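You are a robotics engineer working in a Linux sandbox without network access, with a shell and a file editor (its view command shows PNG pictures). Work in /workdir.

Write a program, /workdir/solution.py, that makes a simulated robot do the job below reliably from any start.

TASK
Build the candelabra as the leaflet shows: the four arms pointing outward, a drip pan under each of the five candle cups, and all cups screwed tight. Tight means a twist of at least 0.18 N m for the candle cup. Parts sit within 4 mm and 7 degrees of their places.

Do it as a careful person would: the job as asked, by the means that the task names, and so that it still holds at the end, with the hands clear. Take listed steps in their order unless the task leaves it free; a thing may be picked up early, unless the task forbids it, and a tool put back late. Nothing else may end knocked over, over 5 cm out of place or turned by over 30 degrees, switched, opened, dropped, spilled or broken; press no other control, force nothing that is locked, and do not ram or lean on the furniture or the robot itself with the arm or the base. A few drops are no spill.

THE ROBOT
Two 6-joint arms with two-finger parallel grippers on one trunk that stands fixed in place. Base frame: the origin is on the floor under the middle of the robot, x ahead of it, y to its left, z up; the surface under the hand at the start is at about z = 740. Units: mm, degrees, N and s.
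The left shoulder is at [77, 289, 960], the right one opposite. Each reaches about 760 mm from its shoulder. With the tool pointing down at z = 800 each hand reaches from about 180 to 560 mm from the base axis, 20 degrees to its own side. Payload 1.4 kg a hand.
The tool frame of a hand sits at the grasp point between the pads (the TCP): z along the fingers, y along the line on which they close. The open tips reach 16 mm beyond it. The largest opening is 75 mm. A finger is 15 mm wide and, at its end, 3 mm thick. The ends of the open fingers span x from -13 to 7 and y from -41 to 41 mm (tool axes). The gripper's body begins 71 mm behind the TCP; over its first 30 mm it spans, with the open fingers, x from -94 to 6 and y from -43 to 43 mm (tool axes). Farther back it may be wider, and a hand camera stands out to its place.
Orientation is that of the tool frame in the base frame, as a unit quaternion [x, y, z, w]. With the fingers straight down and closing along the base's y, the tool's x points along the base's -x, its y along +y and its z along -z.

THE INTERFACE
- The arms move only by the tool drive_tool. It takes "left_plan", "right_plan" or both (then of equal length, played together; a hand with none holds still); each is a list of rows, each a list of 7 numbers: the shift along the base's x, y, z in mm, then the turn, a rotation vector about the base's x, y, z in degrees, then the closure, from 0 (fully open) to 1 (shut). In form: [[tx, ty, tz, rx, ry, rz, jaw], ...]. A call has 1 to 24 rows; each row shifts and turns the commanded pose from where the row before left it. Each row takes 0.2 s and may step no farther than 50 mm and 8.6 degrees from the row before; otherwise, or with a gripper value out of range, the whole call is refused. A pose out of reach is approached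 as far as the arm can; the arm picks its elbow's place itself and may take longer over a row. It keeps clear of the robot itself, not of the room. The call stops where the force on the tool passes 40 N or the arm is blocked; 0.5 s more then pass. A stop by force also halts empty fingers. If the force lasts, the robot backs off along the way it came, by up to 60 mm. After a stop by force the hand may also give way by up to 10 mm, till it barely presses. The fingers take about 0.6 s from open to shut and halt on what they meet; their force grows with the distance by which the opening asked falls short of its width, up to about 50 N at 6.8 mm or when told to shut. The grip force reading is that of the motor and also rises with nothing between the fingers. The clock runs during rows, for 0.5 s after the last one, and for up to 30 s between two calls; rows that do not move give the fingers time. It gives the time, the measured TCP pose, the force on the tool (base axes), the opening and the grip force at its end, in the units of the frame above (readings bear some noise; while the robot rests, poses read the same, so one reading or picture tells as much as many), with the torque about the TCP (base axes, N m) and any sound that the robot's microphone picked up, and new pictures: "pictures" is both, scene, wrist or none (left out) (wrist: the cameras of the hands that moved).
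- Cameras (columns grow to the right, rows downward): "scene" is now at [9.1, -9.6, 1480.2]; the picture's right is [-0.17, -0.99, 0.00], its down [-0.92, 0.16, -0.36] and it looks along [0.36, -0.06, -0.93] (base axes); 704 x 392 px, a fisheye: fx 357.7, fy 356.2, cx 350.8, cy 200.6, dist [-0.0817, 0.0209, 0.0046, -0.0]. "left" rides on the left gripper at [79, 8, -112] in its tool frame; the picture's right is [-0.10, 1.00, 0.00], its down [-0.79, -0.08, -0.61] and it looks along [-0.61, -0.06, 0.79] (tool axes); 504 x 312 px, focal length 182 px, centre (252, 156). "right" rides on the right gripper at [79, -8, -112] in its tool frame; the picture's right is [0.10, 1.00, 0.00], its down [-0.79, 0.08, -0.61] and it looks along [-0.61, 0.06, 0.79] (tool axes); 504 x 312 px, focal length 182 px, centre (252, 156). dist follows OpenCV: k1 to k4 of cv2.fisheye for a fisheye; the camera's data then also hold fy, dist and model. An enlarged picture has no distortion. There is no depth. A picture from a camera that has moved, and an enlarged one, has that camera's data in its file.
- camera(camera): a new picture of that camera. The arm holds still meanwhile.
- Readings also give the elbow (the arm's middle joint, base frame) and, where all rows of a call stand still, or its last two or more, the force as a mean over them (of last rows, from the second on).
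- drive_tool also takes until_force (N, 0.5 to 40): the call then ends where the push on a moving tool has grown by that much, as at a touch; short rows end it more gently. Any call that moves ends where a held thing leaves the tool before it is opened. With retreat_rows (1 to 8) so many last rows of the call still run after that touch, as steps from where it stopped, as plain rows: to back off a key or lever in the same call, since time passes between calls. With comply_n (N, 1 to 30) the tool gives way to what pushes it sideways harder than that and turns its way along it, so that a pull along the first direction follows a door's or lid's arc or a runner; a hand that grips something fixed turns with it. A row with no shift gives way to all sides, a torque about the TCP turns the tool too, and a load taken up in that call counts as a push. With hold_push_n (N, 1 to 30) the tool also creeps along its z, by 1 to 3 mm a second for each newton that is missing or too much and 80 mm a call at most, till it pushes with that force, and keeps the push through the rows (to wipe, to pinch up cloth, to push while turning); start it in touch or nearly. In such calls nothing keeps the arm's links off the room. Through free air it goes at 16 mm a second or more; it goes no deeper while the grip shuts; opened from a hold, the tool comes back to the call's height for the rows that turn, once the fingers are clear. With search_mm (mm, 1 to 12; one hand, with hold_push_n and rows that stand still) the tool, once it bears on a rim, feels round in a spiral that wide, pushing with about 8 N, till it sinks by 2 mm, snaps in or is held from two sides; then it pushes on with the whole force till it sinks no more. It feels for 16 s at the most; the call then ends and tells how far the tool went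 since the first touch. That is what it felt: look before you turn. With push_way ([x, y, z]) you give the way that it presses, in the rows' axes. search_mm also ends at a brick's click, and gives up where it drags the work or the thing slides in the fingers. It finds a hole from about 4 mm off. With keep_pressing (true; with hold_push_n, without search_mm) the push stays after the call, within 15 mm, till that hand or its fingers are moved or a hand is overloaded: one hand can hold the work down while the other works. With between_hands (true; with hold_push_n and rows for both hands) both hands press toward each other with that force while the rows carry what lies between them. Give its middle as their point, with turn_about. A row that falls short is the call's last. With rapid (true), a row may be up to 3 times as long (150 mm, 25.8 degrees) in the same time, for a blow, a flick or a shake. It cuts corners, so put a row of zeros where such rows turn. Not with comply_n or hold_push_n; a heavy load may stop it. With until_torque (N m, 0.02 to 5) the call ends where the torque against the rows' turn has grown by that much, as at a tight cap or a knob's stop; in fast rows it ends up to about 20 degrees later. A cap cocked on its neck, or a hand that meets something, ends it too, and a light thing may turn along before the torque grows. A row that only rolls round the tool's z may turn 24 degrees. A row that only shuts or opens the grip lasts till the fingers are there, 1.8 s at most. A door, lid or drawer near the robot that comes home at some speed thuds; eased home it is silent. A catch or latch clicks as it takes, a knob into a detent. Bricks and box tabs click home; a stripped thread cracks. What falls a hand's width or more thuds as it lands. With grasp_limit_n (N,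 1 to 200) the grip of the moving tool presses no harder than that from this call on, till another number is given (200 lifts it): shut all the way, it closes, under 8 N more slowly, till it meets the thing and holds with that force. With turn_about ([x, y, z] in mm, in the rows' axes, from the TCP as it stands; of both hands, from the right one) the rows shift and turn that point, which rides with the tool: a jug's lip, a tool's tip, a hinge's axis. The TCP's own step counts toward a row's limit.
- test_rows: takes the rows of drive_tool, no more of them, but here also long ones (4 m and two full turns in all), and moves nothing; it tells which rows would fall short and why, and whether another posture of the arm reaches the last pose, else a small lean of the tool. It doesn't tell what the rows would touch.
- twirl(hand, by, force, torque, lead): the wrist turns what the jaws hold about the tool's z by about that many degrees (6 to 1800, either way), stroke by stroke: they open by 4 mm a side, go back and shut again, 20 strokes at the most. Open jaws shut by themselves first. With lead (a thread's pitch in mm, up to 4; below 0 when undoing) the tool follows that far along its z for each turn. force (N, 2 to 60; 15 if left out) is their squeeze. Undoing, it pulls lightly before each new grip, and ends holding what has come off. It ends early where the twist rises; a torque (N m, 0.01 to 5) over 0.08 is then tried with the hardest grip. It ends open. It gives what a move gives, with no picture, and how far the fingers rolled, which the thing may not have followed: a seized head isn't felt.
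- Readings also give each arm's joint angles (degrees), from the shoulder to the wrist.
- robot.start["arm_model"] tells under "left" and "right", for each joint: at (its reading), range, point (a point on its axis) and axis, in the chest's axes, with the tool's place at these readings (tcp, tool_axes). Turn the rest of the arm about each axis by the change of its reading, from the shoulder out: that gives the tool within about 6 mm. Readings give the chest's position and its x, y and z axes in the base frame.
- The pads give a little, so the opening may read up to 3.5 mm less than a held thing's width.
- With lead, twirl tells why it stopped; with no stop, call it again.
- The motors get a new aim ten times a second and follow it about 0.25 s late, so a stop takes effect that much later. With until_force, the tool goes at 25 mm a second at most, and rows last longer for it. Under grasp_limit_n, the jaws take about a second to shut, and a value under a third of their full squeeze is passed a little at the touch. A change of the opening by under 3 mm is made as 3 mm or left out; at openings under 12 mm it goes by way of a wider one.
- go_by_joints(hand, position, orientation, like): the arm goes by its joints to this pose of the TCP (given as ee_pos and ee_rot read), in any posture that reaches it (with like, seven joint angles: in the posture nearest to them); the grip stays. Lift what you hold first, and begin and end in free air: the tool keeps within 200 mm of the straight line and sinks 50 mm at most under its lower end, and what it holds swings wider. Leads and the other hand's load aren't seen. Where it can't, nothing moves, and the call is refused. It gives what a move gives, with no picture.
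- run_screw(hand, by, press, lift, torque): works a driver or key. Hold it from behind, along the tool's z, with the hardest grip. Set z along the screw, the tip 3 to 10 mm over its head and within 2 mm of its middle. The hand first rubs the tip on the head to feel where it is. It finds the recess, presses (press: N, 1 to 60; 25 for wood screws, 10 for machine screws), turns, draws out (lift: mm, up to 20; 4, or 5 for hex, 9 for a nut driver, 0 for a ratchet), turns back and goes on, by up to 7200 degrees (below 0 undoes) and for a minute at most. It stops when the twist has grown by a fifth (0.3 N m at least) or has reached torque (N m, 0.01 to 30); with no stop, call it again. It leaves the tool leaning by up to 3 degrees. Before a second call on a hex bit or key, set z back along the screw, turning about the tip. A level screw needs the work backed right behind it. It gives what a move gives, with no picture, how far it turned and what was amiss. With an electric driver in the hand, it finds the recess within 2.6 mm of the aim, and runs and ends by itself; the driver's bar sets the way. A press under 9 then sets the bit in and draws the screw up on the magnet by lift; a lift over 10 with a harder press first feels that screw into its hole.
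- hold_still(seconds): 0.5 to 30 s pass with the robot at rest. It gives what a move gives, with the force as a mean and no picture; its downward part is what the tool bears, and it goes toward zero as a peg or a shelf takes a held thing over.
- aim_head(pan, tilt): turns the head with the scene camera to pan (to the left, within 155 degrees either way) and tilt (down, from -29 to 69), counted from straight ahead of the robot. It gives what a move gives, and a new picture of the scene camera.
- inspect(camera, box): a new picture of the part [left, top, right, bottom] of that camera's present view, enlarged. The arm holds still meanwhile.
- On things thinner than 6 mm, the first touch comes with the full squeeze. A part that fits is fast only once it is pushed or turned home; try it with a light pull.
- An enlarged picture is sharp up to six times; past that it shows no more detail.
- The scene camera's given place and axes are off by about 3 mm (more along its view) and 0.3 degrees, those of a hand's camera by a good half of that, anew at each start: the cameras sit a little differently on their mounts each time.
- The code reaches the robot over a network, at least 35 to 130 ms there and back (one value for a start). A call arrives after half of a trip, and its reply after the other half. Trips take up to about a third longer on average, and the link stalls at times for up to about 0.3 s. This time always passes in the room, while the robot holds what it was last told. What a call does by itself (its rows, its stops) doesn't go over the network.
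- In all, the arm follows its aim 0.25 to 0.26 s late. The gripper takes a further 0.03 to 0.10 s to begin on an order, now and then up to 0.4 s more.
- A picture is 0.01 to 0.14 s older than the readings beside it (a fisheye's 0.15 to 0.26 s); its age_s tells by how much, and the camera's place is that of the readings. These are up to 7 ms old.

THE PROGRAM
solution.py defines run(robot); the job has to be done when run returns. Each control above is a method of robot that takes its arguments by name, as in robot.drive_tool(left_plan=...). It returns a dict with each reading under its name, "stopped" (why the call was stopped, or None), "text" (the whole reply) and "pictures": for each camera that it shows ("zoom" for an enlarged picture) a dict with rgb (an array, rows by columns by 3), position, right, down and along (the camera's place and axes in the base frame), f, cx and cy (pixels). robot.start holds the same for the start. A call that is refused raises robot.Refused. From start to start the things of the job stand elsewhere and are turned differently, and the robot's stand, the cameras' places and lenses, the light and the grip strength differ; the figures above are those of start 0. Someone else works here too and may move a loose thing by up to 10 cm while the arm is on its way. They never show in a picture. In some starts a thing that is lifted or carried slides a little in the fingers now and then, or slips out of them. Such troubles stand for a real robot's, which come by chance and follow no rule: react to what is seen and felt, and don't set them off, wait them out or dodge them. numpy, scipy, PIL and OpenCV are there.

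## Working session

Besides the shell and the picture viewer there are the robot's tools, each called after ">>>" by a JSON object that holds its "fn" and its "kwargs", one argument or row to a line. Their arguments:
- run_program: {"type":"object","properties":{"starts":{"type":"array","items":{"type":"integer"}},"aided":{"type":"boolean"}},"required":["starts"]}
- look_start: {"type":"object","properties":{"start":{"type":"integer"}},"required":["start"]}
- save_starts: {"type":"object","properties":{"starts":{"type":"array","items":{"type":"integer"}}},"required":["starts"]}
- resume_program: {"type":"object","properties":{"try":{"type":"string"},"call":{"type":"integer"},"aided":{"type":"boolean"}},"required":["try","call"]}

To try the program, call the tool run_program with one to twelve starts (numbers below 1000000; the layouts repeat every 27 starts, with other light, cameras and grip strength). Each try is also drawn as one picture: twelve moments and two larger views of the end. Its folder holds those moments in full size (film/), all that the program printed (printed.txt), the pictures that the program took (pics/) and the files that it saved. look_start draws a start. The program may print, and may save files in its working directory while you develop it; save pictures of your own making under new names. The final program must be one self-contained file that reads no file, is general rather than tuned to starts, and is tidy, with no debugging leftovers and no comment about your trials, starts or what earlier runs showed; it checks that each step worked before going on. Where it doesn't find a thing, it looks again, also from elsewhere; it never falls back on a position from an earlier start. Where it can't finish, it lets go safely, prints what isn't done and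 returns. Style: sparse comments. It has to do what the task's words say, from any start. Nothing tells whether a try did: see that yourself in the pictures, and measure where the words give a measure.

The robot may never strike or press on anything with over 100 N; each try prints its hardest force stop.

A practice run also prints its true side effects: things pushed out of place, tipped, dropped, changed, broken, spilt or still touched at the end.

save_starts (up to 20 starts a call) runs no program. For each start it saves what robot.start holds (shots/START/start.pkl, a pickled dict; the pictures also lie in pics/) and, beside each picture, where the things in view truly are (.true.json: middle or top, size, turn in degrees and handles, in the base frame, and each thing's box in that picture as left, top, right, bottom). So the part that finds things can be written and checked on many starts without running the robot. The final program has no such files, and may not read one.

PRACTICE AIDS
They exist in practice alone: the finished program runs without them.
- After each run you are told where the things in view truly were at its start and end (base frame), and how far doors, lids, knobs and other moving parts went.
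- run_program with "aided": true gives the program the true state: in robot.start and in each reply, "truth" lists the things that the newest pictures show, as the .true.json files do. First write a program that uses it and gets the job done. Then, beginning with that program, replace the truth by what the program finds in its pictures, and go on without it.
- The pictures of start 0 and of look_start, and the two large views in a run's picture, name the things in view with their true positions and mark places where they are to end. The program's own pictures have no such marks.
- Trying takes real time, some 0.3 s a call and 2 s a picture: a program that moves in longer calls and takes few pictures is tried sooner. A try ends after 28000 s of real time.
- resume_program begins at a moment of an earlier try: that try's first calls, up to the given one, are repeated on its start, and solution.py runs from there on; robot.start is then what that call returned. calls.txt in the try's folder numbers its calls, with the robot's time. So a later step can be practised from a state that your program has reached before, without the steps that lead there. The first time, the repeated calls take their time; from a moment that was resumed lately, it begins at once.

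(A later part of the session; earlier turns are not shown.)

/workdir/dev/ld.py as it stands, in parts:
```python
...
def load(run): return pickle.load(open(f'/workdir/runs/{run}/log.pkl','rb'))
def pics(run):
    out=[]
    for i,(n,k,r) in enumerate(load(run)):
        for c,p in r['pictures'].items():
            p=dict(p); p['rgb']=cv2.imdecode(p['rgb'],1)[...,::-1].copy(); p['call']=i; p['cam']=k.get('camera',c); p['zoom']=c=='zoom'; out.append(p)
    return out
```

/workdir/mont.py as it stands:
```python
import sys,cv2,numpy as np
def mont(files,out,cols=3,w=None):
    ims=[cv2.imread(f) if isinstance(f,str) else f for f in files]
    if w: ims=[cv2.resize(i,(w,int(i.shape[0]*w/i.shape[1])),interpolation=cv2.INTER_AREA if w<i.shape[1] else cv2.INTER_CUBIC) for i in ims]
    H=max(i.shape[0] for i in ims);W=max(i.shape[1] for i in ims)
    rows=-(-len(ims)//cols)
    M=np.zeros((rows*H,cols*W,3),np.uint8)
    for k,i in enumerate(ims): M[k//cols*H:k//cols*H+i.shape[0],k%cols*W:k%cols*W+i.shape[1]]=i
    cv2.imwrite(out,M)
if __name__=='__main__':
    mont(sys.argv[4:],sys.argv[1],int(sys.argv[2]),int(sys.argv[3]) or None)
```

```bash
cd /workdir/dev; cat vision.py dims0.py; cat dims.json; cat base.py mk.sh dbg.py ld.py
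```

```text
BINS = 8


def apply(t, p):
    return p @ t[:3, :3].T + t[:3, 3]


def shifted(x, pivot):
    """The motion of a shift x[:3] and a turn x[3:] about the pivot."""
    r = rot(x[3:])
    return pose(r, pivot + x[:3] - r @ pivot)


def spread(mm, deg):
    return np.diag(np.r_[np.broadcast_to(mm, 3), np.radians(np.broadcast_to(deg, 3))] ** 2)


def camera_pose(picture):
    u, _, vt = np.linalg.svd(np.array([picture["right"], picture["down"], picture["along"]]).T)
    return pose(u @ vt, picture["position"])


class View:
    """A pinhole picture with its camera's pose; blind tells which points are out of sight."""

    def __init__(self, rgb, at, f, cx, cy, blind=None):
        self.rgb, self.at, self.f, self.blind = rgb, at, f, blind
        self.centre = np.array([cx - 0.5, cy - 0.5])
        self.size = np.array(rgb.shape[1::-1])
        r, g, b = np.moveaxis(cv2.GaussianBlur(rgb.astype(np.float32), (0, 0), 0.7), 2, 0)
        self.tones = np.dstack([(r + g + b) / 3, 1.1 * (r - b), 0.8 * (r + b - 2 * g)])

    def project(self, p):
        x = (p - self.at[:3, 3]) @ self.at[:3, :3]
        return x[..., :2] / np.maximum(x[..., 2:], 1) * self.f + self.centre

    def scale(self, p):
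        return self.f / max((p - self.at[:3, 3]) @ self.at[:3, 2], 1)

    def ground(self, u, z):
        ray = np.concatenate([(u - self.centre) / self.f, np.ones_like(u[..., :1])], -1) @ self.at[:3, :3].T
        return self.at[:3, 3] + ray * (z - self.at[2, 3]) / np.minimum(ray[..., 2:], -1e-3)

    def flow(self, p, pivot):
        """How the points move in the picture with a shift and a turn about the pivot."""
        r = self.at[:3, :3]
        x = (p - self.at[:3, 3]) @ r
        rows = (r.T[None, :2] - (x[:, :2] / x[:, 2:])[..., None] * r[:, 2]) * (self.f / x[:, 2])[:, None, None]
        return np.concatenate([rows, np.cross((p - pivot)[:, None], rows)], 2)

    def edges(self, group, others=()):
        """The visible edges of the placed shapes: points, directions and lengths."""
        eye, found = self.at[:3, 3], []
        for shape, t in group:
            ray = apply(inv(t), eye) - shape.p
            a, b = (shape.n0 * ray).sum(1) > 0, (shape.n1 * ray).sum(1) > 0
            keep = (a != b) | (shape.sharp & a)
            found.append((apply(t, shape.p[keep]), shape.d[keep] @ t[:3, :3].T, shape.length[keep]))
        p, d, length = map(np.concatenate, zip(*found))
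        u = self.project(p)
        keep = ((u > 3) & (u < self.size - 4)).all(1)
        if self.blind and keep.any():
            keep[keep] = ~self.blind(p[keep], self)
        for shape, t in [*group, *others]:
            if keep.any():
                back = inv(t)
                keep[keep] = ~shape.hides(apply(back, p[keep]), apply(back, eye))
        return p[keep], d[keep], length[keep]

    def normals(self, p, d, length):
        u = self.project(p)
        along = self.project(p + 0.1 * d) - u
        size = np.linalg.norm(along, axis=1) + 1e-9
        return u, along[:, ::-1] * [1, -1] / size[:, None], np.minimum(size * length * 10, 10) / 10

    def steps(self, u, n, reach):
        """Colour steps along the normals: their offsets in pixels and how clear they are."""
        s = np.arange(-reach - 1, reach + 1.1, 0.5)
        line = u[:, None] + s[:, None] * n[:, None]
        side = (n[:, ::-1] * [1, -1])[:, None]
        tone = sum(cv2.remap(self.tones, (line + k * side).astype(np.float32), None, cv2.INTER_LINEAR,
                             borderMode=cv2.BORDER_REPLICATE) for k in (-1.2, 0, 1.2)) / 3
        g = np.linalg.norm(tone[:, 2:] - tone[:, :-2], axis=2)
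        a, b, c = g[:, :-2], g[:, 1:-1], g[:, 2:]
        clear = b / (1.2 + 0.03 * tone[:, 2:-2, 0])
        clear = np.where((b > a) & (b >= c), clear ** 2 / (clear ** 2 + 1), 0)
        clear *= np.sqrt(b / (ndimage.maximum_filter1d(b, 13, axis=1) + 1e-6))
        return s[2:-2] + 0.25 * (a - c) / np.minimum(a - 2 * b + c, -1e-6) * (clear > 0), clear

    def edge_maps(self, low, high, shrink):
        """Blurred edge strength by direction in a window, at reduced size."""
        crop = cv2.getRectSubPix(self.rgb, tuple(int(v) for v in high - low), tuple(map(float, (low + high - 1) / 2)))
        crop = cv2.resize(crop, tuple(int(v) for v in (high - low) // shrink), interpolation=cv2.INTER_AREA)
        tones = View(crop, self.at, 1, 0, 0).tones
        gx, gy = (cv2.Sobel(tones, cv2.CV_32F, *k, scale=1 / 8) for k in ((1, 0), (0, 1)))
        xx, yy, xy = (gx * gx).sum(2), (gy * gy).sum(2), (gx * gy).sum(2)
        power = (xx + yy) / (2 + 0.05 * tones[..., 0]) ** 2
        strength, angle = power / (power + 1), np.arctan2(2 * xy, xx - yy)
        maps = [strength * (np.maximum(np.cos(angle - 2 * np.pi * k / BINS), 0) ** 2 - 0.2) for k in range(BINS)]
        return np.array([cv2.GaussianBlur(m.astype(np.float32), (0, 0), 0.8) for m in maps])


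def edge_score(maps, u, n, w, size):
    """The match of the edge samples at u for every shift of the window."""
    bins = np.round(np.arctan2(n[:, 1], n[:, 0]) * BINS / np.pi).astype(int) % BINS
    score = np.zeros(size[::-1], np.float32)
    for k, (i, j), weight in zip(bins, np.round(u).astype(int), w):
        score += np.float32(weight) * maps[k, j:j + size[1], i:i + size[0]]
    return score / (w.sum() + 1e-9)


class Fit:
    def __init__(self, x, pivot, quality, support, cov):
        self.x, self.quality, self.support, self.cov = x, quality, support, cov
        self.move = shifted(x, pivot)


def polish(views, group, pivot, prior, others, x, widths=(3, 1.6, 0.9)):
    """Draws the shapes' edges onto the nearest colour steps, from the motion x on."""
    stiff = np.linalg.inv(prior)
    for width in widths:
        move = shifted(x, pivot)
        placed = [(shape, move @ t) for shape, t in group]
        data = []
        for view in views:
            p, d, length = view.edges(placed, others)
            if len(p):
                u, n, w = view.normals(p, d, length)
                data.append((np.einsum("ni,nij->nj", n, view.flow(p, pivot + x[:3])), w,
                             *view.steps(u, n, int(np.ceil(2.5 * max(width, 1.6))))))
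        if not data:
            return Fit(x, pivot, 0.0, 0.0, prior)
        jac, w, offset, clear = map(np.concatenate, zip(*data))
        dx = np.zeros(6)
        for sigma in width * np.array([1, 0.9, 0.8, 0.7, 0.6, 0.6]):
            near = clear * np.exp(-0.5 * ((offset - (jac @ dx)[:, None]) / sigma) ** 2)
            total = near.sum(1)
            weight = w * total / (total + 0.25) / max(sigma, 0.7) ** 2
            info = jac.T @ (jac * weight[:, None]) + stiff
            dx = np.linalg.solve(info, jac.T @ (weight * (near * offset).sum(1) / (total + 1e-9)) - stiff @ x)
        x = np.r_[x[:3] + dx[:3], rotvec(rot(dx[3:]) @ rot(x[3:]))]
    match = (clear * np.exp(-0.5 * ((offset - (jac @ dx)[:, None]) / 1.1) ** 2)).max(1)
    return Fit(x, pivot, w @ match / (w.sum() + 1e-9), w @ match, np.linalg.inv(info))


def locate(views, group, pivot, prior, others=(), tries=3):
    """The motion, likely under the prior, that best lays the placed shapes over the pictures."""
    view = views[-1]
    p, d, length = view.edges(group, others)
    if len(p) < 8:
        return Fit(np.zeros(6), pivot, 0.0, 0.0, prior)
    u, n, w = view.normals(p, d, length)
    flow = view.flow(p, pivot).mean(0)
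    seen = flow @ prior @ flow.T + np.eye(2)
    reach = np.minimum(3 * np.sqrt(np.diag(seen)) + 2, 150)
    shrink = int(np.clip(np.ptp(u, axis=0).max() / 50, 1, 3))
    half = np.ceil(reach / shrink).astype(int)
    low = np.floor(u.min(0)).astype(int) - (half + 1) * shrink
    high = low + (np.ceil(np.ptp(u, axis=0) / shrink).astype(int) + 2 * half + 6) * shrink
    score = edge_score(view.edge_maps(low, high, shrink), (u - low + 0.5) / shrink - 0.5 - half, n, w, 2 * half + 1)
    shift = np.dstack(np.meshgrid(*(np.arange(-h, h + 1) * shrink for h in half)))
    score -= 0.004 * np.einsum("abi,ij,abj->ab", shift, np.linalg.inv(seen), shift)
    peaks = np.argwhere(score == ndimage.maximum_filter(score, 5))
    peaks = sorted(map(tuple, peaks), key=lambda k: -score[k])[:tries]
    gain = prior @ flow.T @ np.linalg.inv(seen)
    widths = (2 * shrink + 1, 3, 1.6, 0.9)[shrink == 1:]
    fits = [polish(views, group, pivot, prior, others, gain @ shift[k], widths)
            for k in peaks if score[k] >= score[peaks[0]] - 0.4 * abs(score[peaks[0]])]
    return max(fits, key=lambda f: f.quality - 0.002 * f.x @ np.linalg.solve(prior, f.x))
DIMS = {
 'foot': [(0,0),(57.5,0),(57.5,4),(54,7),(45,12),(30,18),(16,23),(11,27),(13,29),(13,32),(3,32),(3,178.8),(2,180),(0,180)],
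 'stem': [(4.5,0),(11.8,0),(11.8,3),(8.8,6.5),(13,12),(15,17.5),(14.6,21),(13.3,25.5),(8.2,36),(7.8,38),(10,41.5),(10,45),(3.5,45),(3.5,1),(4.5,0)],
 'bead': [(4.5,0),(9.5,0),(15.5,3),(17.4,5.5),(17.4,12.5),(15.5,15),(9.5,18),(3.5,18),(3.5,1),(4.5,0)],
 'hub': [(3.5,0),(22.5,0),(22.5,3),(23,4),(23,22),(22.5,23),(22.5,26),(3.5,26),(3.5,0)],
 'neck': [(4.5,0),(19.3,0),(19.3,3),(10,7.5),(9,11),(10.8,17),(10.3,19.5),(6.8,29),(8.6,33),(8.6,36),(3.5,36),(3.5,1),(4.5,0)],
 'pan': [(4.5,0),(13,0),(23.5,4),(24,13),(22.3,13),(21.5,5),(12,4),(3.5,4),(3.5,1),(4.5,0)],
 'cup': [(0,10),(3,10),(3,1),(4,0),(9,0),(9,3),(8,5.5),(12.8,13.5),(12.8,29),(14,30.5),(14,33),(10.5,33),(10,16),(0,16)],
 'socket': [(4.5,15)],
 'finial': [(0,0),(2.6,0),(4,3.5),(2.2,9),(2.8,16.5),(8,24.5),(8,33.5),(7.2,36),(8.5,40),(3,40),(3,51),(2,52),(0,52)],
 'reach': [(62,0)],
 'peg': [(3,0),(4,1.5),(4,24),(4,31)],
 'head': [(-3.5,9)],
 'tube': [(9,27.5),(16,27.5),(22,22),(30,16),(38,13.5),(47,16),(56,24)],
 'curl': [(19,26.5),(26,31),(33,31.5),(38,27),(37,22),(33,21)],
 'radii': [(3.5,1.8)],
 'rack': [(45,80),(18,0),(35,5),(40,0)],
}
def build(name,D):
    if name=='hub':
        a,c=D['socket'][0]
        return turned(D['hub'],[pocket(a,a,D['hub'][-2][1],3,c*i,c*j) for i,j in ((1,0),(0,1),(-1,0),(0,-1))])
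    if name=='arm':
        pg=D['peg']; h0,h1=D['head'][0]
        return Shape([lathe(D['finial'],D['reach'][0][0],32),prism([(0,0,0)]+[(a,a,z) for a,z in pg[:3]]+[(0,0,pg[2][1])]),block((h1-h0)/2,pg[3][0],pg[2][1],pg[3][1],(h0+h1)/2),tube(D['tube'],D['radii'][0][0]),tube(D['curl'],D['radii'][0][1],12)])
    if name=='rack':
        (a,b),(h,_),(c,d),(s,_)=D['rack']
        return Shape([block(a,b,0,h)]+[pocket(c,d,h,3,0,s*(k-1.5)) for k in range(4)])
    return turned(D[name],extra=[lathe([(D[name][6][0]+.02,17.9),D[name][6],(D[name][6][0]-1,18)])] if name=='bead' else ())
{"foot": [[0.0, 0.0], [55.81, 0.0], [57.63, 5.03], [54.22, 7.36], [46.09, 14.54], [30.0, 18.0], [16.29, 23.37], [10.64, 28.12], [12.92, 29.14], [13.93, 33.83], [2.7, 33.83], [2.7, 178.58], [1.89, 180.0], [0.0, 180.0]], "stem": [[4.5, 0.0], [11.95, 0.0], [11.99, 2.98], [8.36, 5.49], [14.02, 13.41], [15.22, 17.11], [14.63, 21.05], [13.62, 26.45], [8.47, 36.31], [8.78, 38.01], [10.9, 41.92], [11.02, 45.0], [3.3, 45.0], [3.3, 1.25], [4.5, 0.0]], "bead": [[3.76, 0.0], [9.71, 0.0], [16.05, 3.17], [17.45, 5.24], [17.46, 12.54], [16.36, 14.5], [10.04, 18.0], [3.31, 18.0], [3.31, 0.86], [3.76, 0.0]], "hub": [[3.22, 0.0], [22.93, 0.0], [23.25, 2.94], [23.49, 4.38], [23.44, 21.78], [23.15, 23.81], [22.97, 26.0], [3.38, 26.0], [3.22, 0.0]], "neck": [[4.5, 0.0], [19.46, 0.0], [19.44, 2.88], [9.45, 7.63], [9.17, 10.64], [11.12, 16.5], [10.71, 19.06], [7.06, 28.51], [8.93, 32.92], [9.04, 36.0], [3.32, 36.0], [3.32, 0.94], [4.5, 0.0]], "pan": [[4.52, 0.0], [13.48, 0.0], [22.88, 4.05], [24.0, 12.71], [22.07, 12.71], [20.65, 4.75], [12.0, 4.72], [3.46, 4.72], [3.46, 0.59], [4.52, 0.0]], "cup": [[0.0, 10.78], [3.19, 10.78], [3.19, 1.38], [4.12, 0.0], [8.9, 0.0], [9.02, 2.72], [7.97, 5.61], [12.84, 13.34], [13.02, 28.2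], [14.32, 30.68], [14.47, 33.0], [10.68, 33.0], [10.13, 15.42], [0.0, 15.42]], "socket": [[4.27, 14.62]], "finial": [[0.0, 0.0], [2.94, 0.0], [4.15, 4.05], [2.06, 9.12], [2.96, 16.81], [7.92, 25.9], [7.98, 33.75], [7.03, 36.37], [8.56, 40.0], [2.86, 40.0], [2.86, 50.51], [1.98, 52.0], [0.0, 52.0]], "reach": [[62.33, 0.0]], "peg": [[2.91, 0.0], [4.02, 1.67], [4.02, 23.97], [4.02, 31.37]], "head": [[-3.71, 8.82]], "tube": [[9.01, 27.98], [16.93, 27.42], [22.42, 23.19], [29.42, 15.68], [39.18, 13.66], [47.6, 14.36], [57.04, 22.84]], "curl": [[18.38, 27.8], [26.19, 32.16], [33.5, 30.69], [37.21, 26.98], [35.95, 22.48], [33.17, 21.54]], "radii": [[3.59, 1.8]], "rack": [[50.17, 80.09], [17.96, 0.0], [37.49, 4.52], [40.02, 0.0]]}import pickle, time, cv2
LOG=[]
class Rec:
    def __init__(s,robot): s.r=robot; s.start=robot.start; s.Refused=robot.Refused; s.n=0; LOG.append(('start',{},strip(robot.start)))
    def __getattr__(s,name):
        f=getattr(s.r,name)
        def g(**kw):
            r=f(**kw); s.n+=1; LOG.append((name,kw,strip(r))); return r
        return g
def strip(r):
    r=dict(r); r.pop('text',0) if not r.get('stopped') and 0 else 0; r['pictures']={k:{a:(b if a!='rgb' else cv2.imencode('.png',b[...,::-1])[1]) for a,b in p.items()} for k,p in (r.get('pictures') or {}).items()}; return r
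def dump(): pickle.dump(LOG,open('log.pkl','wb'))
def rd(r,h): return pose(Rot.from_quat(r[h+'_ee_rot']).as_matrix(),r[h+'_ee_pos'])
def rows(a,b,jaw,step=25,ang=6,n=None):
    d=b[:3,3]-a[:3,3]; w=np.degrees(rotvec(b[:3,:3]@a[:3,:3].T))
    n=n or int(max(1,np.ceil(np.linalg.norm(d)/step),np.ceil(np.linalg.norm(w)/ang)))
    return [[*(d/n).tolist(),*(w/n).tolist(),jaw]]*n
class H:
    def __init__(s,robot,h):
        s.robot=robot; s.h=h; s.r=robot.start; s.T=rd(s.r,h); s.cmd=s.T.copy(); s.jaw=0; s.ch=Chain(s.r['arm_model'][h],np.array(s.r['chest position']))
    def play(s,R,**kw):
        for i in range(0,len(R),24):
            k=dict(kw)
            if i+24<len(R): k.pop('pictures',None)
            s.r=s.robot.drive_tool(**{s.h+'_plan':R[i:i+24]},**k); s.T=rd(s.r,s.h)
            if s.r['stopped']: print('STOP',s.h,s.r['stopped']); break
        return s.r
    def go(s,T,step=25,ang=6,**kw):
        r=s.play(rows(s.T,T,s.jaw,step,ang),**kw); return r
    def q(s): return np.array(s.r[s.h+'_joint angles'])[JOINTS]
    def goq(s,T,**kw):
        q0=s.q(); q1=s.ch.solve(T,q0); assert q1 is not None,T
        n=int(max(2,np.abs(q1-q0).max()/3.5)); P=[s.T]+[s.ch.forward(q0+(q1-q0)*k/n)[0] for k in range(1,n+1)]
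        R=sum([rows(a,b,s.jaw,45,8) for a,b in zip(P,P[1:])],[])
        return s.play(R,**kw)
    def grip(s,j,**kw):
        s.jaw=j; return s.play([[0,0,0,0,0,0,j]]*3,**kw)
    def err(s,T): return np.round(s.T[:3,3]-T[:3,3],1), np.round(np.degrees(rotvec(s.T[:3,:3]@T[:3,:3].T)),1)
def run(robot):
    robot=Rec(robot)
    try: main(robot)
    finally: dump()

def fish(c,X):
    x=np.array([c['right'],c['down'],c['along']])@(np.array(X)-c['position'])
    if c.get('model')!='fisheye': return x[:2]/x[2]*c['f']+[c['cx'],c['cy']]
    r=np.hypot(x[0],x[1]); t=np.arctan2(r,x[2]); k=c['dist']; td=t*(1+k[0]*t**2+k[1]*t**4+k[2]*t**6+k[3]*t**8)
    return x[:2]/r*td*[c['f'],c['fy']]+[c['cx'],c['cy']]
def box(u,h,W=704,Hh=392):
    u=np.clip(u,h,[W-h,Hh-h]); return [int(u[0]-h),int(u[1]-h),int(u[0]+h),int(u[1]+h)]
def campose(c): return pose(np.array([c['right'],c['down'],c['along']]).T,c['position'])
def aim(A,X,dist,hd,elev,off=22):
    M=inv(rd(A.robot.start,A.h))@campose(A.robot.start['pictures'][A.h])
    Rr=tool_rot(hd,90-elev+off-37.5); d=rz(hd)@np.array([np.cos(np.radians(elev)),0,-np.sin(np.radians(elev))])
    return pose(Rr,np.array(X)-dist*d-Rr@M[:3,3])
def zbox(u,k=6):
    h=np.array([252,156])/k; u=np.clip(u,h,[504,312]-h); return [float(v) for v in np.round(np.r_[u-h,u+h])]
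def snap(A,X,k):
    M=inv(rd(A.robot.start,A.h))@campose(A.robot.start['pictures'][A.h]); x=(inv(A.T@M)@np.r_[X,1])
    return A.robot.inspect(camera=A.h,box=zbox(x[:2]/x[2]*181.8+[252,156-6],k))
#!/bin/bash
cd /workdir/dev; cat kin.py base.py "$@" > ../solution.py; python3 -m py_compile ../solution.py
import sys,os,json,time,pickle
from ld import *
def use(*mods):
    g=sys._getframe(1).f_globals
    for m in mods: exec(compile(open(f'/workdir/dev/{m}.py').read(),f'{m}.py','exec'),g)
def draw(view,group,others=(),im=None,k=1.0,col=(0,0,255)):
    if im is None: im=cv2.resize(view.rgb[...,::-1],None,fx=k,fy=k,interpolation=cv2.INTER_CUBIC)
    p,d,l=view.edges(group,others)
    for a,b in zip(view.project(p-d*l[:,None]*.25),view.project(p+d*l[:,None]*.25)):
        cv2.line(im,tuple(int(v) for v in ((a+.5)*k-.5)*16),tuple(int(v) for v in ((b+.5)*k-.5)*16),col,1,cv2.LINE_AA,4)
    return im
import pickle,cv2,numpy as np,sys
sys.path.insert(0,'/workdir')
from mont import mont
def load(run): return pickle.load(open(f'/workdir/runs/{run}/log.pkl','rb'))
def pics(run):
    out=[]
    for i,(n,k,r) in enumerate(load(run)):
        for c,p in r['pictures'].items():
            p=dict(p); p['rgb']=cv2.imdecode(p['rgb'],1)[...,::-1].copy(); p['call']=i; p['cam']=k.get('camera',c); p['zoom']=c=='zoom'; out.append(p)
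    return out
```

View /workdir/start0/pics/000_scene.png

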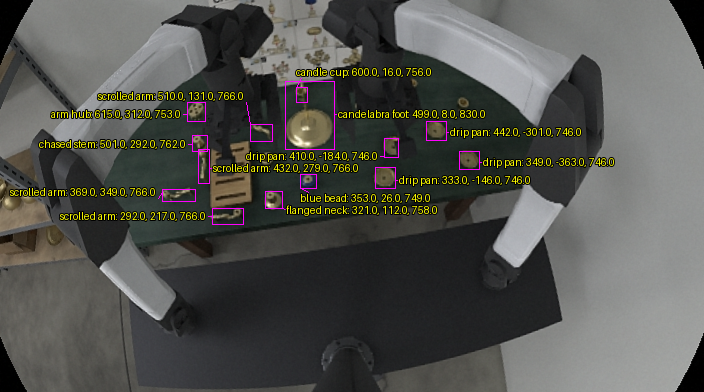

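```bash
cd /workdir; cat dev/e2.py | head -80; ls shots/0 shots/0/pics; python3 -c "
import json;d=json.load(open('shots/0/pics/000_scene.true.json'));print(json.dumps(d)[:1500])"; ls runs/007_start0; tail -20 runs/007_start0/calls.txt
```

```text
def main(robot):
    L=H(robot,'left'); R=H(robot,'right')
    R.go(pose(tool_rot(0,0),[250,-400,980]))
    sc=robot.aim_head(pan=0,tilt=45)['pictures']['scene']
    for A,name,x,y,z,hd,ln in [(L,'stem',501,292,775,0,0),(L,'bead',353,26,760,-40,0),(L,'neck',321,112,776,-30,0),(L,'hub',615,312,764,0,30),(L,'arm',292,217,773,-91,0),(L,'cup',415,114,773,-30,0),(R,'pan',333,-146,760,30,0)]:
        sg=1 if A is L else -1; B=R if A is L else L
        if A is R: L.goq(pose(tool_rot(0,0),[250,400,980]))
        G=pose(tool_rot(hd,ln),[x,y,z]); U=G.copy(); U[2,3]=900
        M=pose(tool_rot(-30*sg,10),[300,180*sg,960])
        A.jaw=0.1; A.goq(M); A.goq(U); V=G.copy(); V[2,3]+=30; A.go(V); A.go(G,step=8)
        robot.inspect(camera=A.h,box=[192,85,312,205])
        A.grip(1,grasp_limit_n=20); print(name,A.r[A.h+'_gripper_width'],A.r[A.h+'_grip_force'])
        A.go(U); print(A.r[A.h+'_ft_force']); robot.inspect(camera=A.h,box=[202,90,302,190]); A.goq(M)
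        S=pose(tool_rot(-50*sg,125),[290,0,1230])
        A.goq(S); robot.inspect(camera='scene',box=box(fish(sc,(S@[0,0,10,1])[:3]),58))
        if name=='stem': robot.inspect(camera='scene',box=box(fish(sc,(S@[0,0,-70,1])[:3]),130))
        S=pose(tool_rot(-85*sg,60),[330,40*sg,1040]); A.goq(S)
        B.goq(pose(tool_rot(30*sg,40),[280,-250*sg,1050]))
        c=B.goq(pose(tool_rot(70*sg,100),[300,-60*sg,1080]),pictures='wrist')['pictures'][B.h]
        u=fish(c,(S@[0,0,15,1])[:3]); u[1]=max(u[1],43)
        robot.inspect(camera=B.h,box=box(u,42,504,312))
        B.goq(pose(tool_rot(30*sg,40),[280,-250*sg,1050])); B.goq(pose(tool_rot(0,0),[250,-400*sg,980]))
        A.goq(M); A.goq(U); A.go(V); A.go(G,step=8); A.grip(0.1); A.go(U)
shots/0:
pics
start.pkl

shots/0/pics:
000_left.json
000_left.png
000_left.true.json
000_right.json
000_right.png
000_right.true.json
000_scene.json
000_scene.png
000_scene.true.json
{"time_s": 0.0, "things": [{"name": "candelabra foot", "centre": [499.0, 8.0, 830.0], "size": [115.0, 115.0, 180.0], "yaw": -80.0, "tilt": 0, "foot_top_z": [740.0, 920.0], "box": [285, 81, 334, 149]}, {"name": "chased stem", "centre": [501.0, 292.0, 762.0], "size": [30.0, 30.0, 45.0], "yaw": 85.0, "tilt": 0, "foot_top_z": [740.0, 785.0], "box": [192, 135, 207, 151]}, {"name": "blue bead", "centre": [353.0, 26.0, 749.0], "size": [35.0, 35.0, 18.0], "yaw": 118.0, "tilt": 0, "foot_top_z": [740.0, 758.0], "box": [300, 174, 316, 188]}, {"name": "arm hub", "centre": [615.0, 312.0, 753.0], "size": [46.0, 46.0, 26.0], "yaw": 19.0, "tilt": 0, "foot_top_z": [740.0, 766.0], "box": [187, 102, 205, 121]}, {"name": "flanged neck", "centre": [321.0, 112.0, 758.0], "size": [39.0, 39.0, 36.0], "yaw": -18.0, "tilt": 0, "foot_top_z": [740.0, 776.0], "box": [265, 191, 282, 208]}, {"name":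 "scrolled arm", "centre": [510.0, 131.0, 766.0], "size": [75.0, 17.0, 52.0], "yaw": 48.0, "tilt": 0, "foot_top_z": [740.0, 792.0], "box": [250, 124, 272, 141]}, {"name": "drip pan", "centre": [410.0, -184.0, 746.0], "size": [48.0, 48.0, 13.0], "yaw": -93.0, "tilt": 0, "foot_top_z": [740.0, 753.0], "box": [384, 138, 398, 157]}, {"name": "scrolled arm", "centre": [292.0, 217.0, 766.0], "size": [75.0, 17.0, 52.0], "yaw": -91.0, "tilt": 0, "foot_top_z": [740.0, 792.0], "box": [212, 208, 243, 224]}, {"name": "drip pan", "centre": [333.0, -146.0, 746.0], "size": [48.0, 48.0, 13.0], "yaw": -94.0, "tilt": 0, "foot_top_
calls.txt
film
film.png
log.pkl
pics
printed.txt
solution.py
174 407.4 s inspect
175 409.1 s drive_tool
176 414.5 s drive_tool
177 417.4 s drive_tool
178 417.5 s inspect
179 422.9 s drive_tool
180 424.1 s drive_tool
181 426.2 s drive_tool
182 431.6 s drive_tool
183 434.2 s drive_tool
184 434.2 s inspect
185 439.6 s drive_tool
186 442.0 s drive_tool
187 444.1 s drive_tool
188 447.3 s drive_tool
189 449.2 s drive_tool
190 450.7 s drive_tool
191 452.1 s drive_tool
192 453.5 s drive_tool
193 455.2 s drive_tool
```

```bash
cd /workdir/dev; cat an5.py | head -50; cat an3.py | head -60; cat e1.py e3.py; python3 -c "
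from ld import *
for i,p in enumerate(pics('008_start0')): print(i,p['call'],p['cam'],p['zoom'],round(p['f']),end=' | ')
"
```

```text
from dbg import *
use('kin','shapes','vision')
LOG=load('008_start0'); PP=pics('008_start0'); Z=[p for p in PP if p['zoom']][17:]
def tool(p,h='left'):
    i=p['call']
    while h+'_ee_rot' not in LOG[i][2]: i-=1
    return pose(Rot.from_quat(LOG[i][2][h+'_ee_rot']).as_matrix(),LOG[i][2][h+'_ee_pos'])
out=[]
for k,ax,off in ((0,1,[0,0,0]),(3,0,[0,0,0])):
    z=Z[k]; T=tool(z); v=View(z['rgb'],camera_pose(z),z['f'],z['cx'],z['cy']); print(np.round(apply(inv(T),v.at[:3,3])))
    s=4; a=(np.arange(760)/s-160); b=np.arange(760)/s-95
    X=np.zeros((760,760,3)); X[...,2]=a[None]; X[...,ax]=b[:,None]; u=v.project(apply(T,X+off)).astype(np.float32)
    im=cv2.remap(np.clip(z['rgb'][...,::-1]*1.8,0,255).astype(np.uint8),u,None,cv2.INTER_CUBIC); ov=im.copy()
    for q in range(0,760,40): cv2.line(ov,(q,0),(q,760),(255,0,0) if q!=640 else (0,0,255),1); cv2.line(ov,(0,q+20),(760,q+20),(255,0,0) if q!=360 else (0,0,255),1)
    out.append(cv2.addWeighted(im,.7,ov,.3,0))
W=[p for p in PP if not p['zoom'] and p['cam']=='left'][-4:]
for w in (W[0],W[2]): out.append(cv2.resize(np.clip(w['rgb'][110:,110:415,::-1]*1.8,0,255).astype(np.uint8),None,fx=2.5,fy=2.5,interpolation=cv2.INTER_CUBIC))
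print([LOG[w['call']][2]['left_gripper_width'] for w in W])
mont(out,'/tmp/a.png',2); i=cv2.imread('/tmp/a.png'); cv2.imwrite('/tmp/a.png',i[:1270])
from dbg import *
use('kin','shapes','dims0','vision')
t0=time.time(); S={n:build(n,DIMS) for n in 'foot stem bead hub neck pan cup arm rack'.split()}; print(time.time()-t0,{n:len(s.p) for n,s in S.items()})
Z=[p for p in pics('008_start0') if p['zoom']]
def armpose(x,y,yaw): return pose(rz(yaw),[x,y,740])@pose(np.eye(3),[-33.3,0,0])
A=armpose(369,349,91); P=lambda x,y,a=0:pose(rz(a),[x,y,740])
items=[(0,'arm',A),(1,'arm',A),(2,'arm',A),(3,'arm',A),(4,'rack',P(400,215,90)),(7,'hub',P(615,312,19)),(8,'hub',P(615,312,19)),(9,'foot',P(499,8)),(10,'foot',P(499,8)),(12,'cup',P(415,114)),(13,'neck',P(321,112)),(14,'bead',P(353,26)),(15,'pan',P(333,-146)),(16,'pan',P(333,-146)),(11,'foot',P(499,8))]
out=[]
for i,n,T in items:
    z=Z[i]; v=View(z['rgb'],camera_pose(z),z['f'],z['cx'],z['cy']); t0=time.time()
    f=locate([v],[(S[n],T)],apply(T,S[n].middle) if i!=11 else np.array([499,8,910.]),spread(5 if n!='rack' else 10,3))
    print(i,n,np.round(f.x[:3],1),np.round(np.degrees(f.x[3:]),1),round(f.quality,2),round(time.time()-t0,2))
    out.append(draw(v,[(S[n],f.move@T)]))
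mont(out,'/tmp/a.png',3)
def main(robot):
    L=H(robot,'left'); R=H(robot,'right')
    robot.aim_head(pan=0,tilt=58)
    R.go(pose(tool_rot(0,0),[250,-400,980]))
    # does a row start from the command or from the reading?
    T=pose(tool_rot(0,0),[330,200,900]); L.go(T); print(L.err(T))
    for k in range(3):
        L.play([[0,0,0,0,0,0,0]]*2); print('zero',L.err(T))
    for d in ([1,0,0],)*6+([-1,0,0],)*6+([0,1,0],)*6+([0,-1,0],)*6+([0,0,-1],)*6+([0,0,1],)*6:
        L.play([[*d,0,0,0,0]]); print(d,*L.err(T),L.r['left_ft_force'])
    for (x,y,z,hd,ln) in [(330,200,880,0,0),(420,250,860,0,0),(420,250,860,40,0),(420,250,860,-40,0),(420,250,860,-85,0),(480,300,850,0,20),(520,330,850,0,35),(350,330,850,0,0),(300,250,850,0,0),(330,60,850,-40,0),(380,-100,850,-50,25),(350,100,980,-30,10),(470,30,980,-30,30),(470,30,980,-30,50),(350,150,900,-30,20),(330,200,880,0,0)]:
        T=pose(tool_rot(hd,ln),[x,y,z])
        if T[2,3]>L.T[2,3]+50: 
            M=L.T.copy(); M[2,3]=z; L.go(M)
        L.go(T,pictures='wrist'); print((x,y,z,hd,ln),*L.err(T),L.r['left_ft_force'],L.r['left_torque'],L.r['left_joint angles'])
def main(robot):
    L=H(robot,'left'); R=H(robot,'right')
    R.go(pose(tool_rot(0,0),[250,-400,980]))
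    def view(A,X,dist,hd,el,k,off=22):
        T=aim(A,X,dist,hd,el,off); print(np.round(T[:3,3]))
        U=A.T.copy(); U[2,3]=max(U[2,3],900); A.go(U)
        U=T.copy(); U[2,3]=max(U[2,3],900); A.goq(U); A.go(T); snap(A,X,k)
    view(L,[369,349,766],150,0,28,2.6,18)
    view(L,[369,349,766],170,0,60,3)
    view(L,[369,349,766],170,50,50,3)
    view(L,[369,349,766],170,-50,50,3)
    view(L,[400,225,750],260,0,60,1.5)
    view(L,[400,225,750],230,-40,35,1.5)
    view(L,[501,292,762],170,10,35,4)
    view(L,[615,312,753],180,0,40,4)
    view(L,[615,312,753],190,0,50,4,28)
    view(L,[499,8,760],250,-40,25,2)
    view(L,[499,8,760],300,-30,55,2.4)
    view(L,[499,8,910],170,-40,15,6)
    view(L,[415,114,760],160,-40,45,5)
    view(L,[321,112,760],160,-60,45,5)
    view(L,[353,26,750],160,-50,45,5)
    L.goq(pose(tool_rot(0,0),[300,300,980]))
    view(R,[333,-146,745],160,40,30,4)
    view(R,[333,-146,745],160,40,70,4)
    R.goq(pose(tool_rot(0,0),[250,-400,980]))
    sc=robot.aim_head(pan=0,tilt=55)['pictures']['scene']
    P=np.array([380,0,1000.]); v=P-sc['position']; v/=np.linalg.norm(v)
    z=np.array([0,-1.,0]); x=v; y=np.cross(z,x)
    for Rr in (np.array([x,y,z]).T, np.array([y,-x,z]).T):
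        T=pose(Rr,P+[0,-70,0])
        if L.ch.solve(T,L.q()) is None: T=pose(Rr@rz(180),P+[0,-70,0])
        for j in (0,1):
            L.jaw=j; L.goq(T); robot.inspect(camera='scene',box=box(fish(sc,P+[0,30,0]),100))
    for j in (0,.33,.66,1):
        L.grip(j,pictures='wrist')
0 0 scene False 358 | 1 0 right False 182 | 2 0 left False 182 | 3 5 left True 473 | 4 9 left True 545 | 5 13 left True 545 | 6 18 left True 545 | 7 22 left True 273 | 8 26 left True 273 | 9 30 left True 727 | 10 34 left True 727 | 11 38 left True 727 | 12 42 left True 364 | 13 46 left True 436 | 14 50 left True 1090 | 15 54 left True 900 | 16 58 left True 900 | 17 62 left True 907 | 18 67 right True 727 | 19 71 right True 727 | 20 73 scene False 358 | 21 76 scene True 1154 | 22 78 scene True 1154 | 23 81 scene True 1154 | 24 83 scene True 1154 | 25 84 left False 182 | 26 85 left False 182 | 27 86 left False 182 | 28 87 left False 182 | 
```

```bash
cd /workdir/dev; cat > /tmp/v1.py <<'E'
import sys; sys.path.insert(0,'/workdir/dev')
from ld import *
P=[p for p in pics('007_start0') if p['zoom'] and p['cam']!='scene']
print([(i,p['call'],p['cam'],round(p['f'])) for i,p in enumerate(P)])
sel=[0,1,3,4,9,10,12,13,15,16,18,19]
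mont([np.clip(P[i]['rgb'][...,::-1]*1.5,0,255).astype(np.uint8) for i in sel],'/tmp/a.png',4,380)
E
python3 /tmp/v1.py; cat an2.py | head -60
```

```text
[(0, 7, 'left', 473), (1, 10, 'left', 567), (2, 21, 'right', 675), (3, 35, 'left', 473), (4, 38, 'left', 567), (5, 48, 'right', 675), (6, 62, 'left', 473), (7, 65, 'left', 567), (8, 75, 'right', 675), (9, 89, 'left', 473), (10, 92, 'left', 567), (11, 102, 'right', 675), (12, 116, 'left', 473), (13, 119, 'left', 567), (14, 129, 'right', 675), (15, 143, 'left', 473), (16, 146, 'left', 567), (17, 156, 'right', 675), (18, 171, 'right', 473), (19, 174, 'right', 567), (20, 184, 'left', 675)]
from ld import *
from kin import *
LOG=load('007_start0')
Z=[p for p in pics('007_start0') if p['zoom'] and p['cam']=='scene' and p['f']>2000]
out=[]
for p,da,name in zip(Z,[0]*7,'stem bead neck hub arm cup pan'.split()):
    r=LOG[p['call']][2]; i=p['call']
    while 'left_ee_rot' not in LOG[i][2]: i-=1
    h='right' if name=='pan' else 'left'
    t=([t for t in r['truth'] if t['centre'][2]>1100]+[{'centre':[282.,-8,1241]}])[0]; c=np.array(t['centre'])
    Rt=Rot.from_quat(LOG[i][2][h+'_ee_rot']).as_matrix()
    up=-Rt[:,2] if name!='hub' else Rt@tool_rot(0,30).T@UP
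    v=c-p['position']; v/=np.linalg.norm(v); print(name,np.degrees(np.arcsin(up@v)))
    up=up-v*(up@v); up/=np.linalg.norm(up); rt=np.cross(v,up)
    s=10; g=(np.arange(640)-320)/s
    X=c+g[None,:,None]*rt-g[:,None,None]*up
    x=(X-p['position'])@np.array([p['right'],p['down'],p['along']]).T
    u=(x[...,:2]/x[...,2:]*p['f']+[p['cx']-.5,p['cy']-.5]).astype(np.float32)
    im=cv2.remap(p['rgb'][...,::-1],u[...,0],u[...,1],cv2.INTER_CUBIC)
    ov=im.copy()
    for k in range(20,640,50):
        cv2.line(ov,(k,0),(k,640),(255,0,0),1); cv2.line(ov,(0,k),(640,k),(255,0,0),1)
    im=cv2.addWeighted(im,.75,ov,.25,0); out.append(im)
mont([out[i] for i in (0,1,2,5,6,4)],'/tmp/a.png',3)
```

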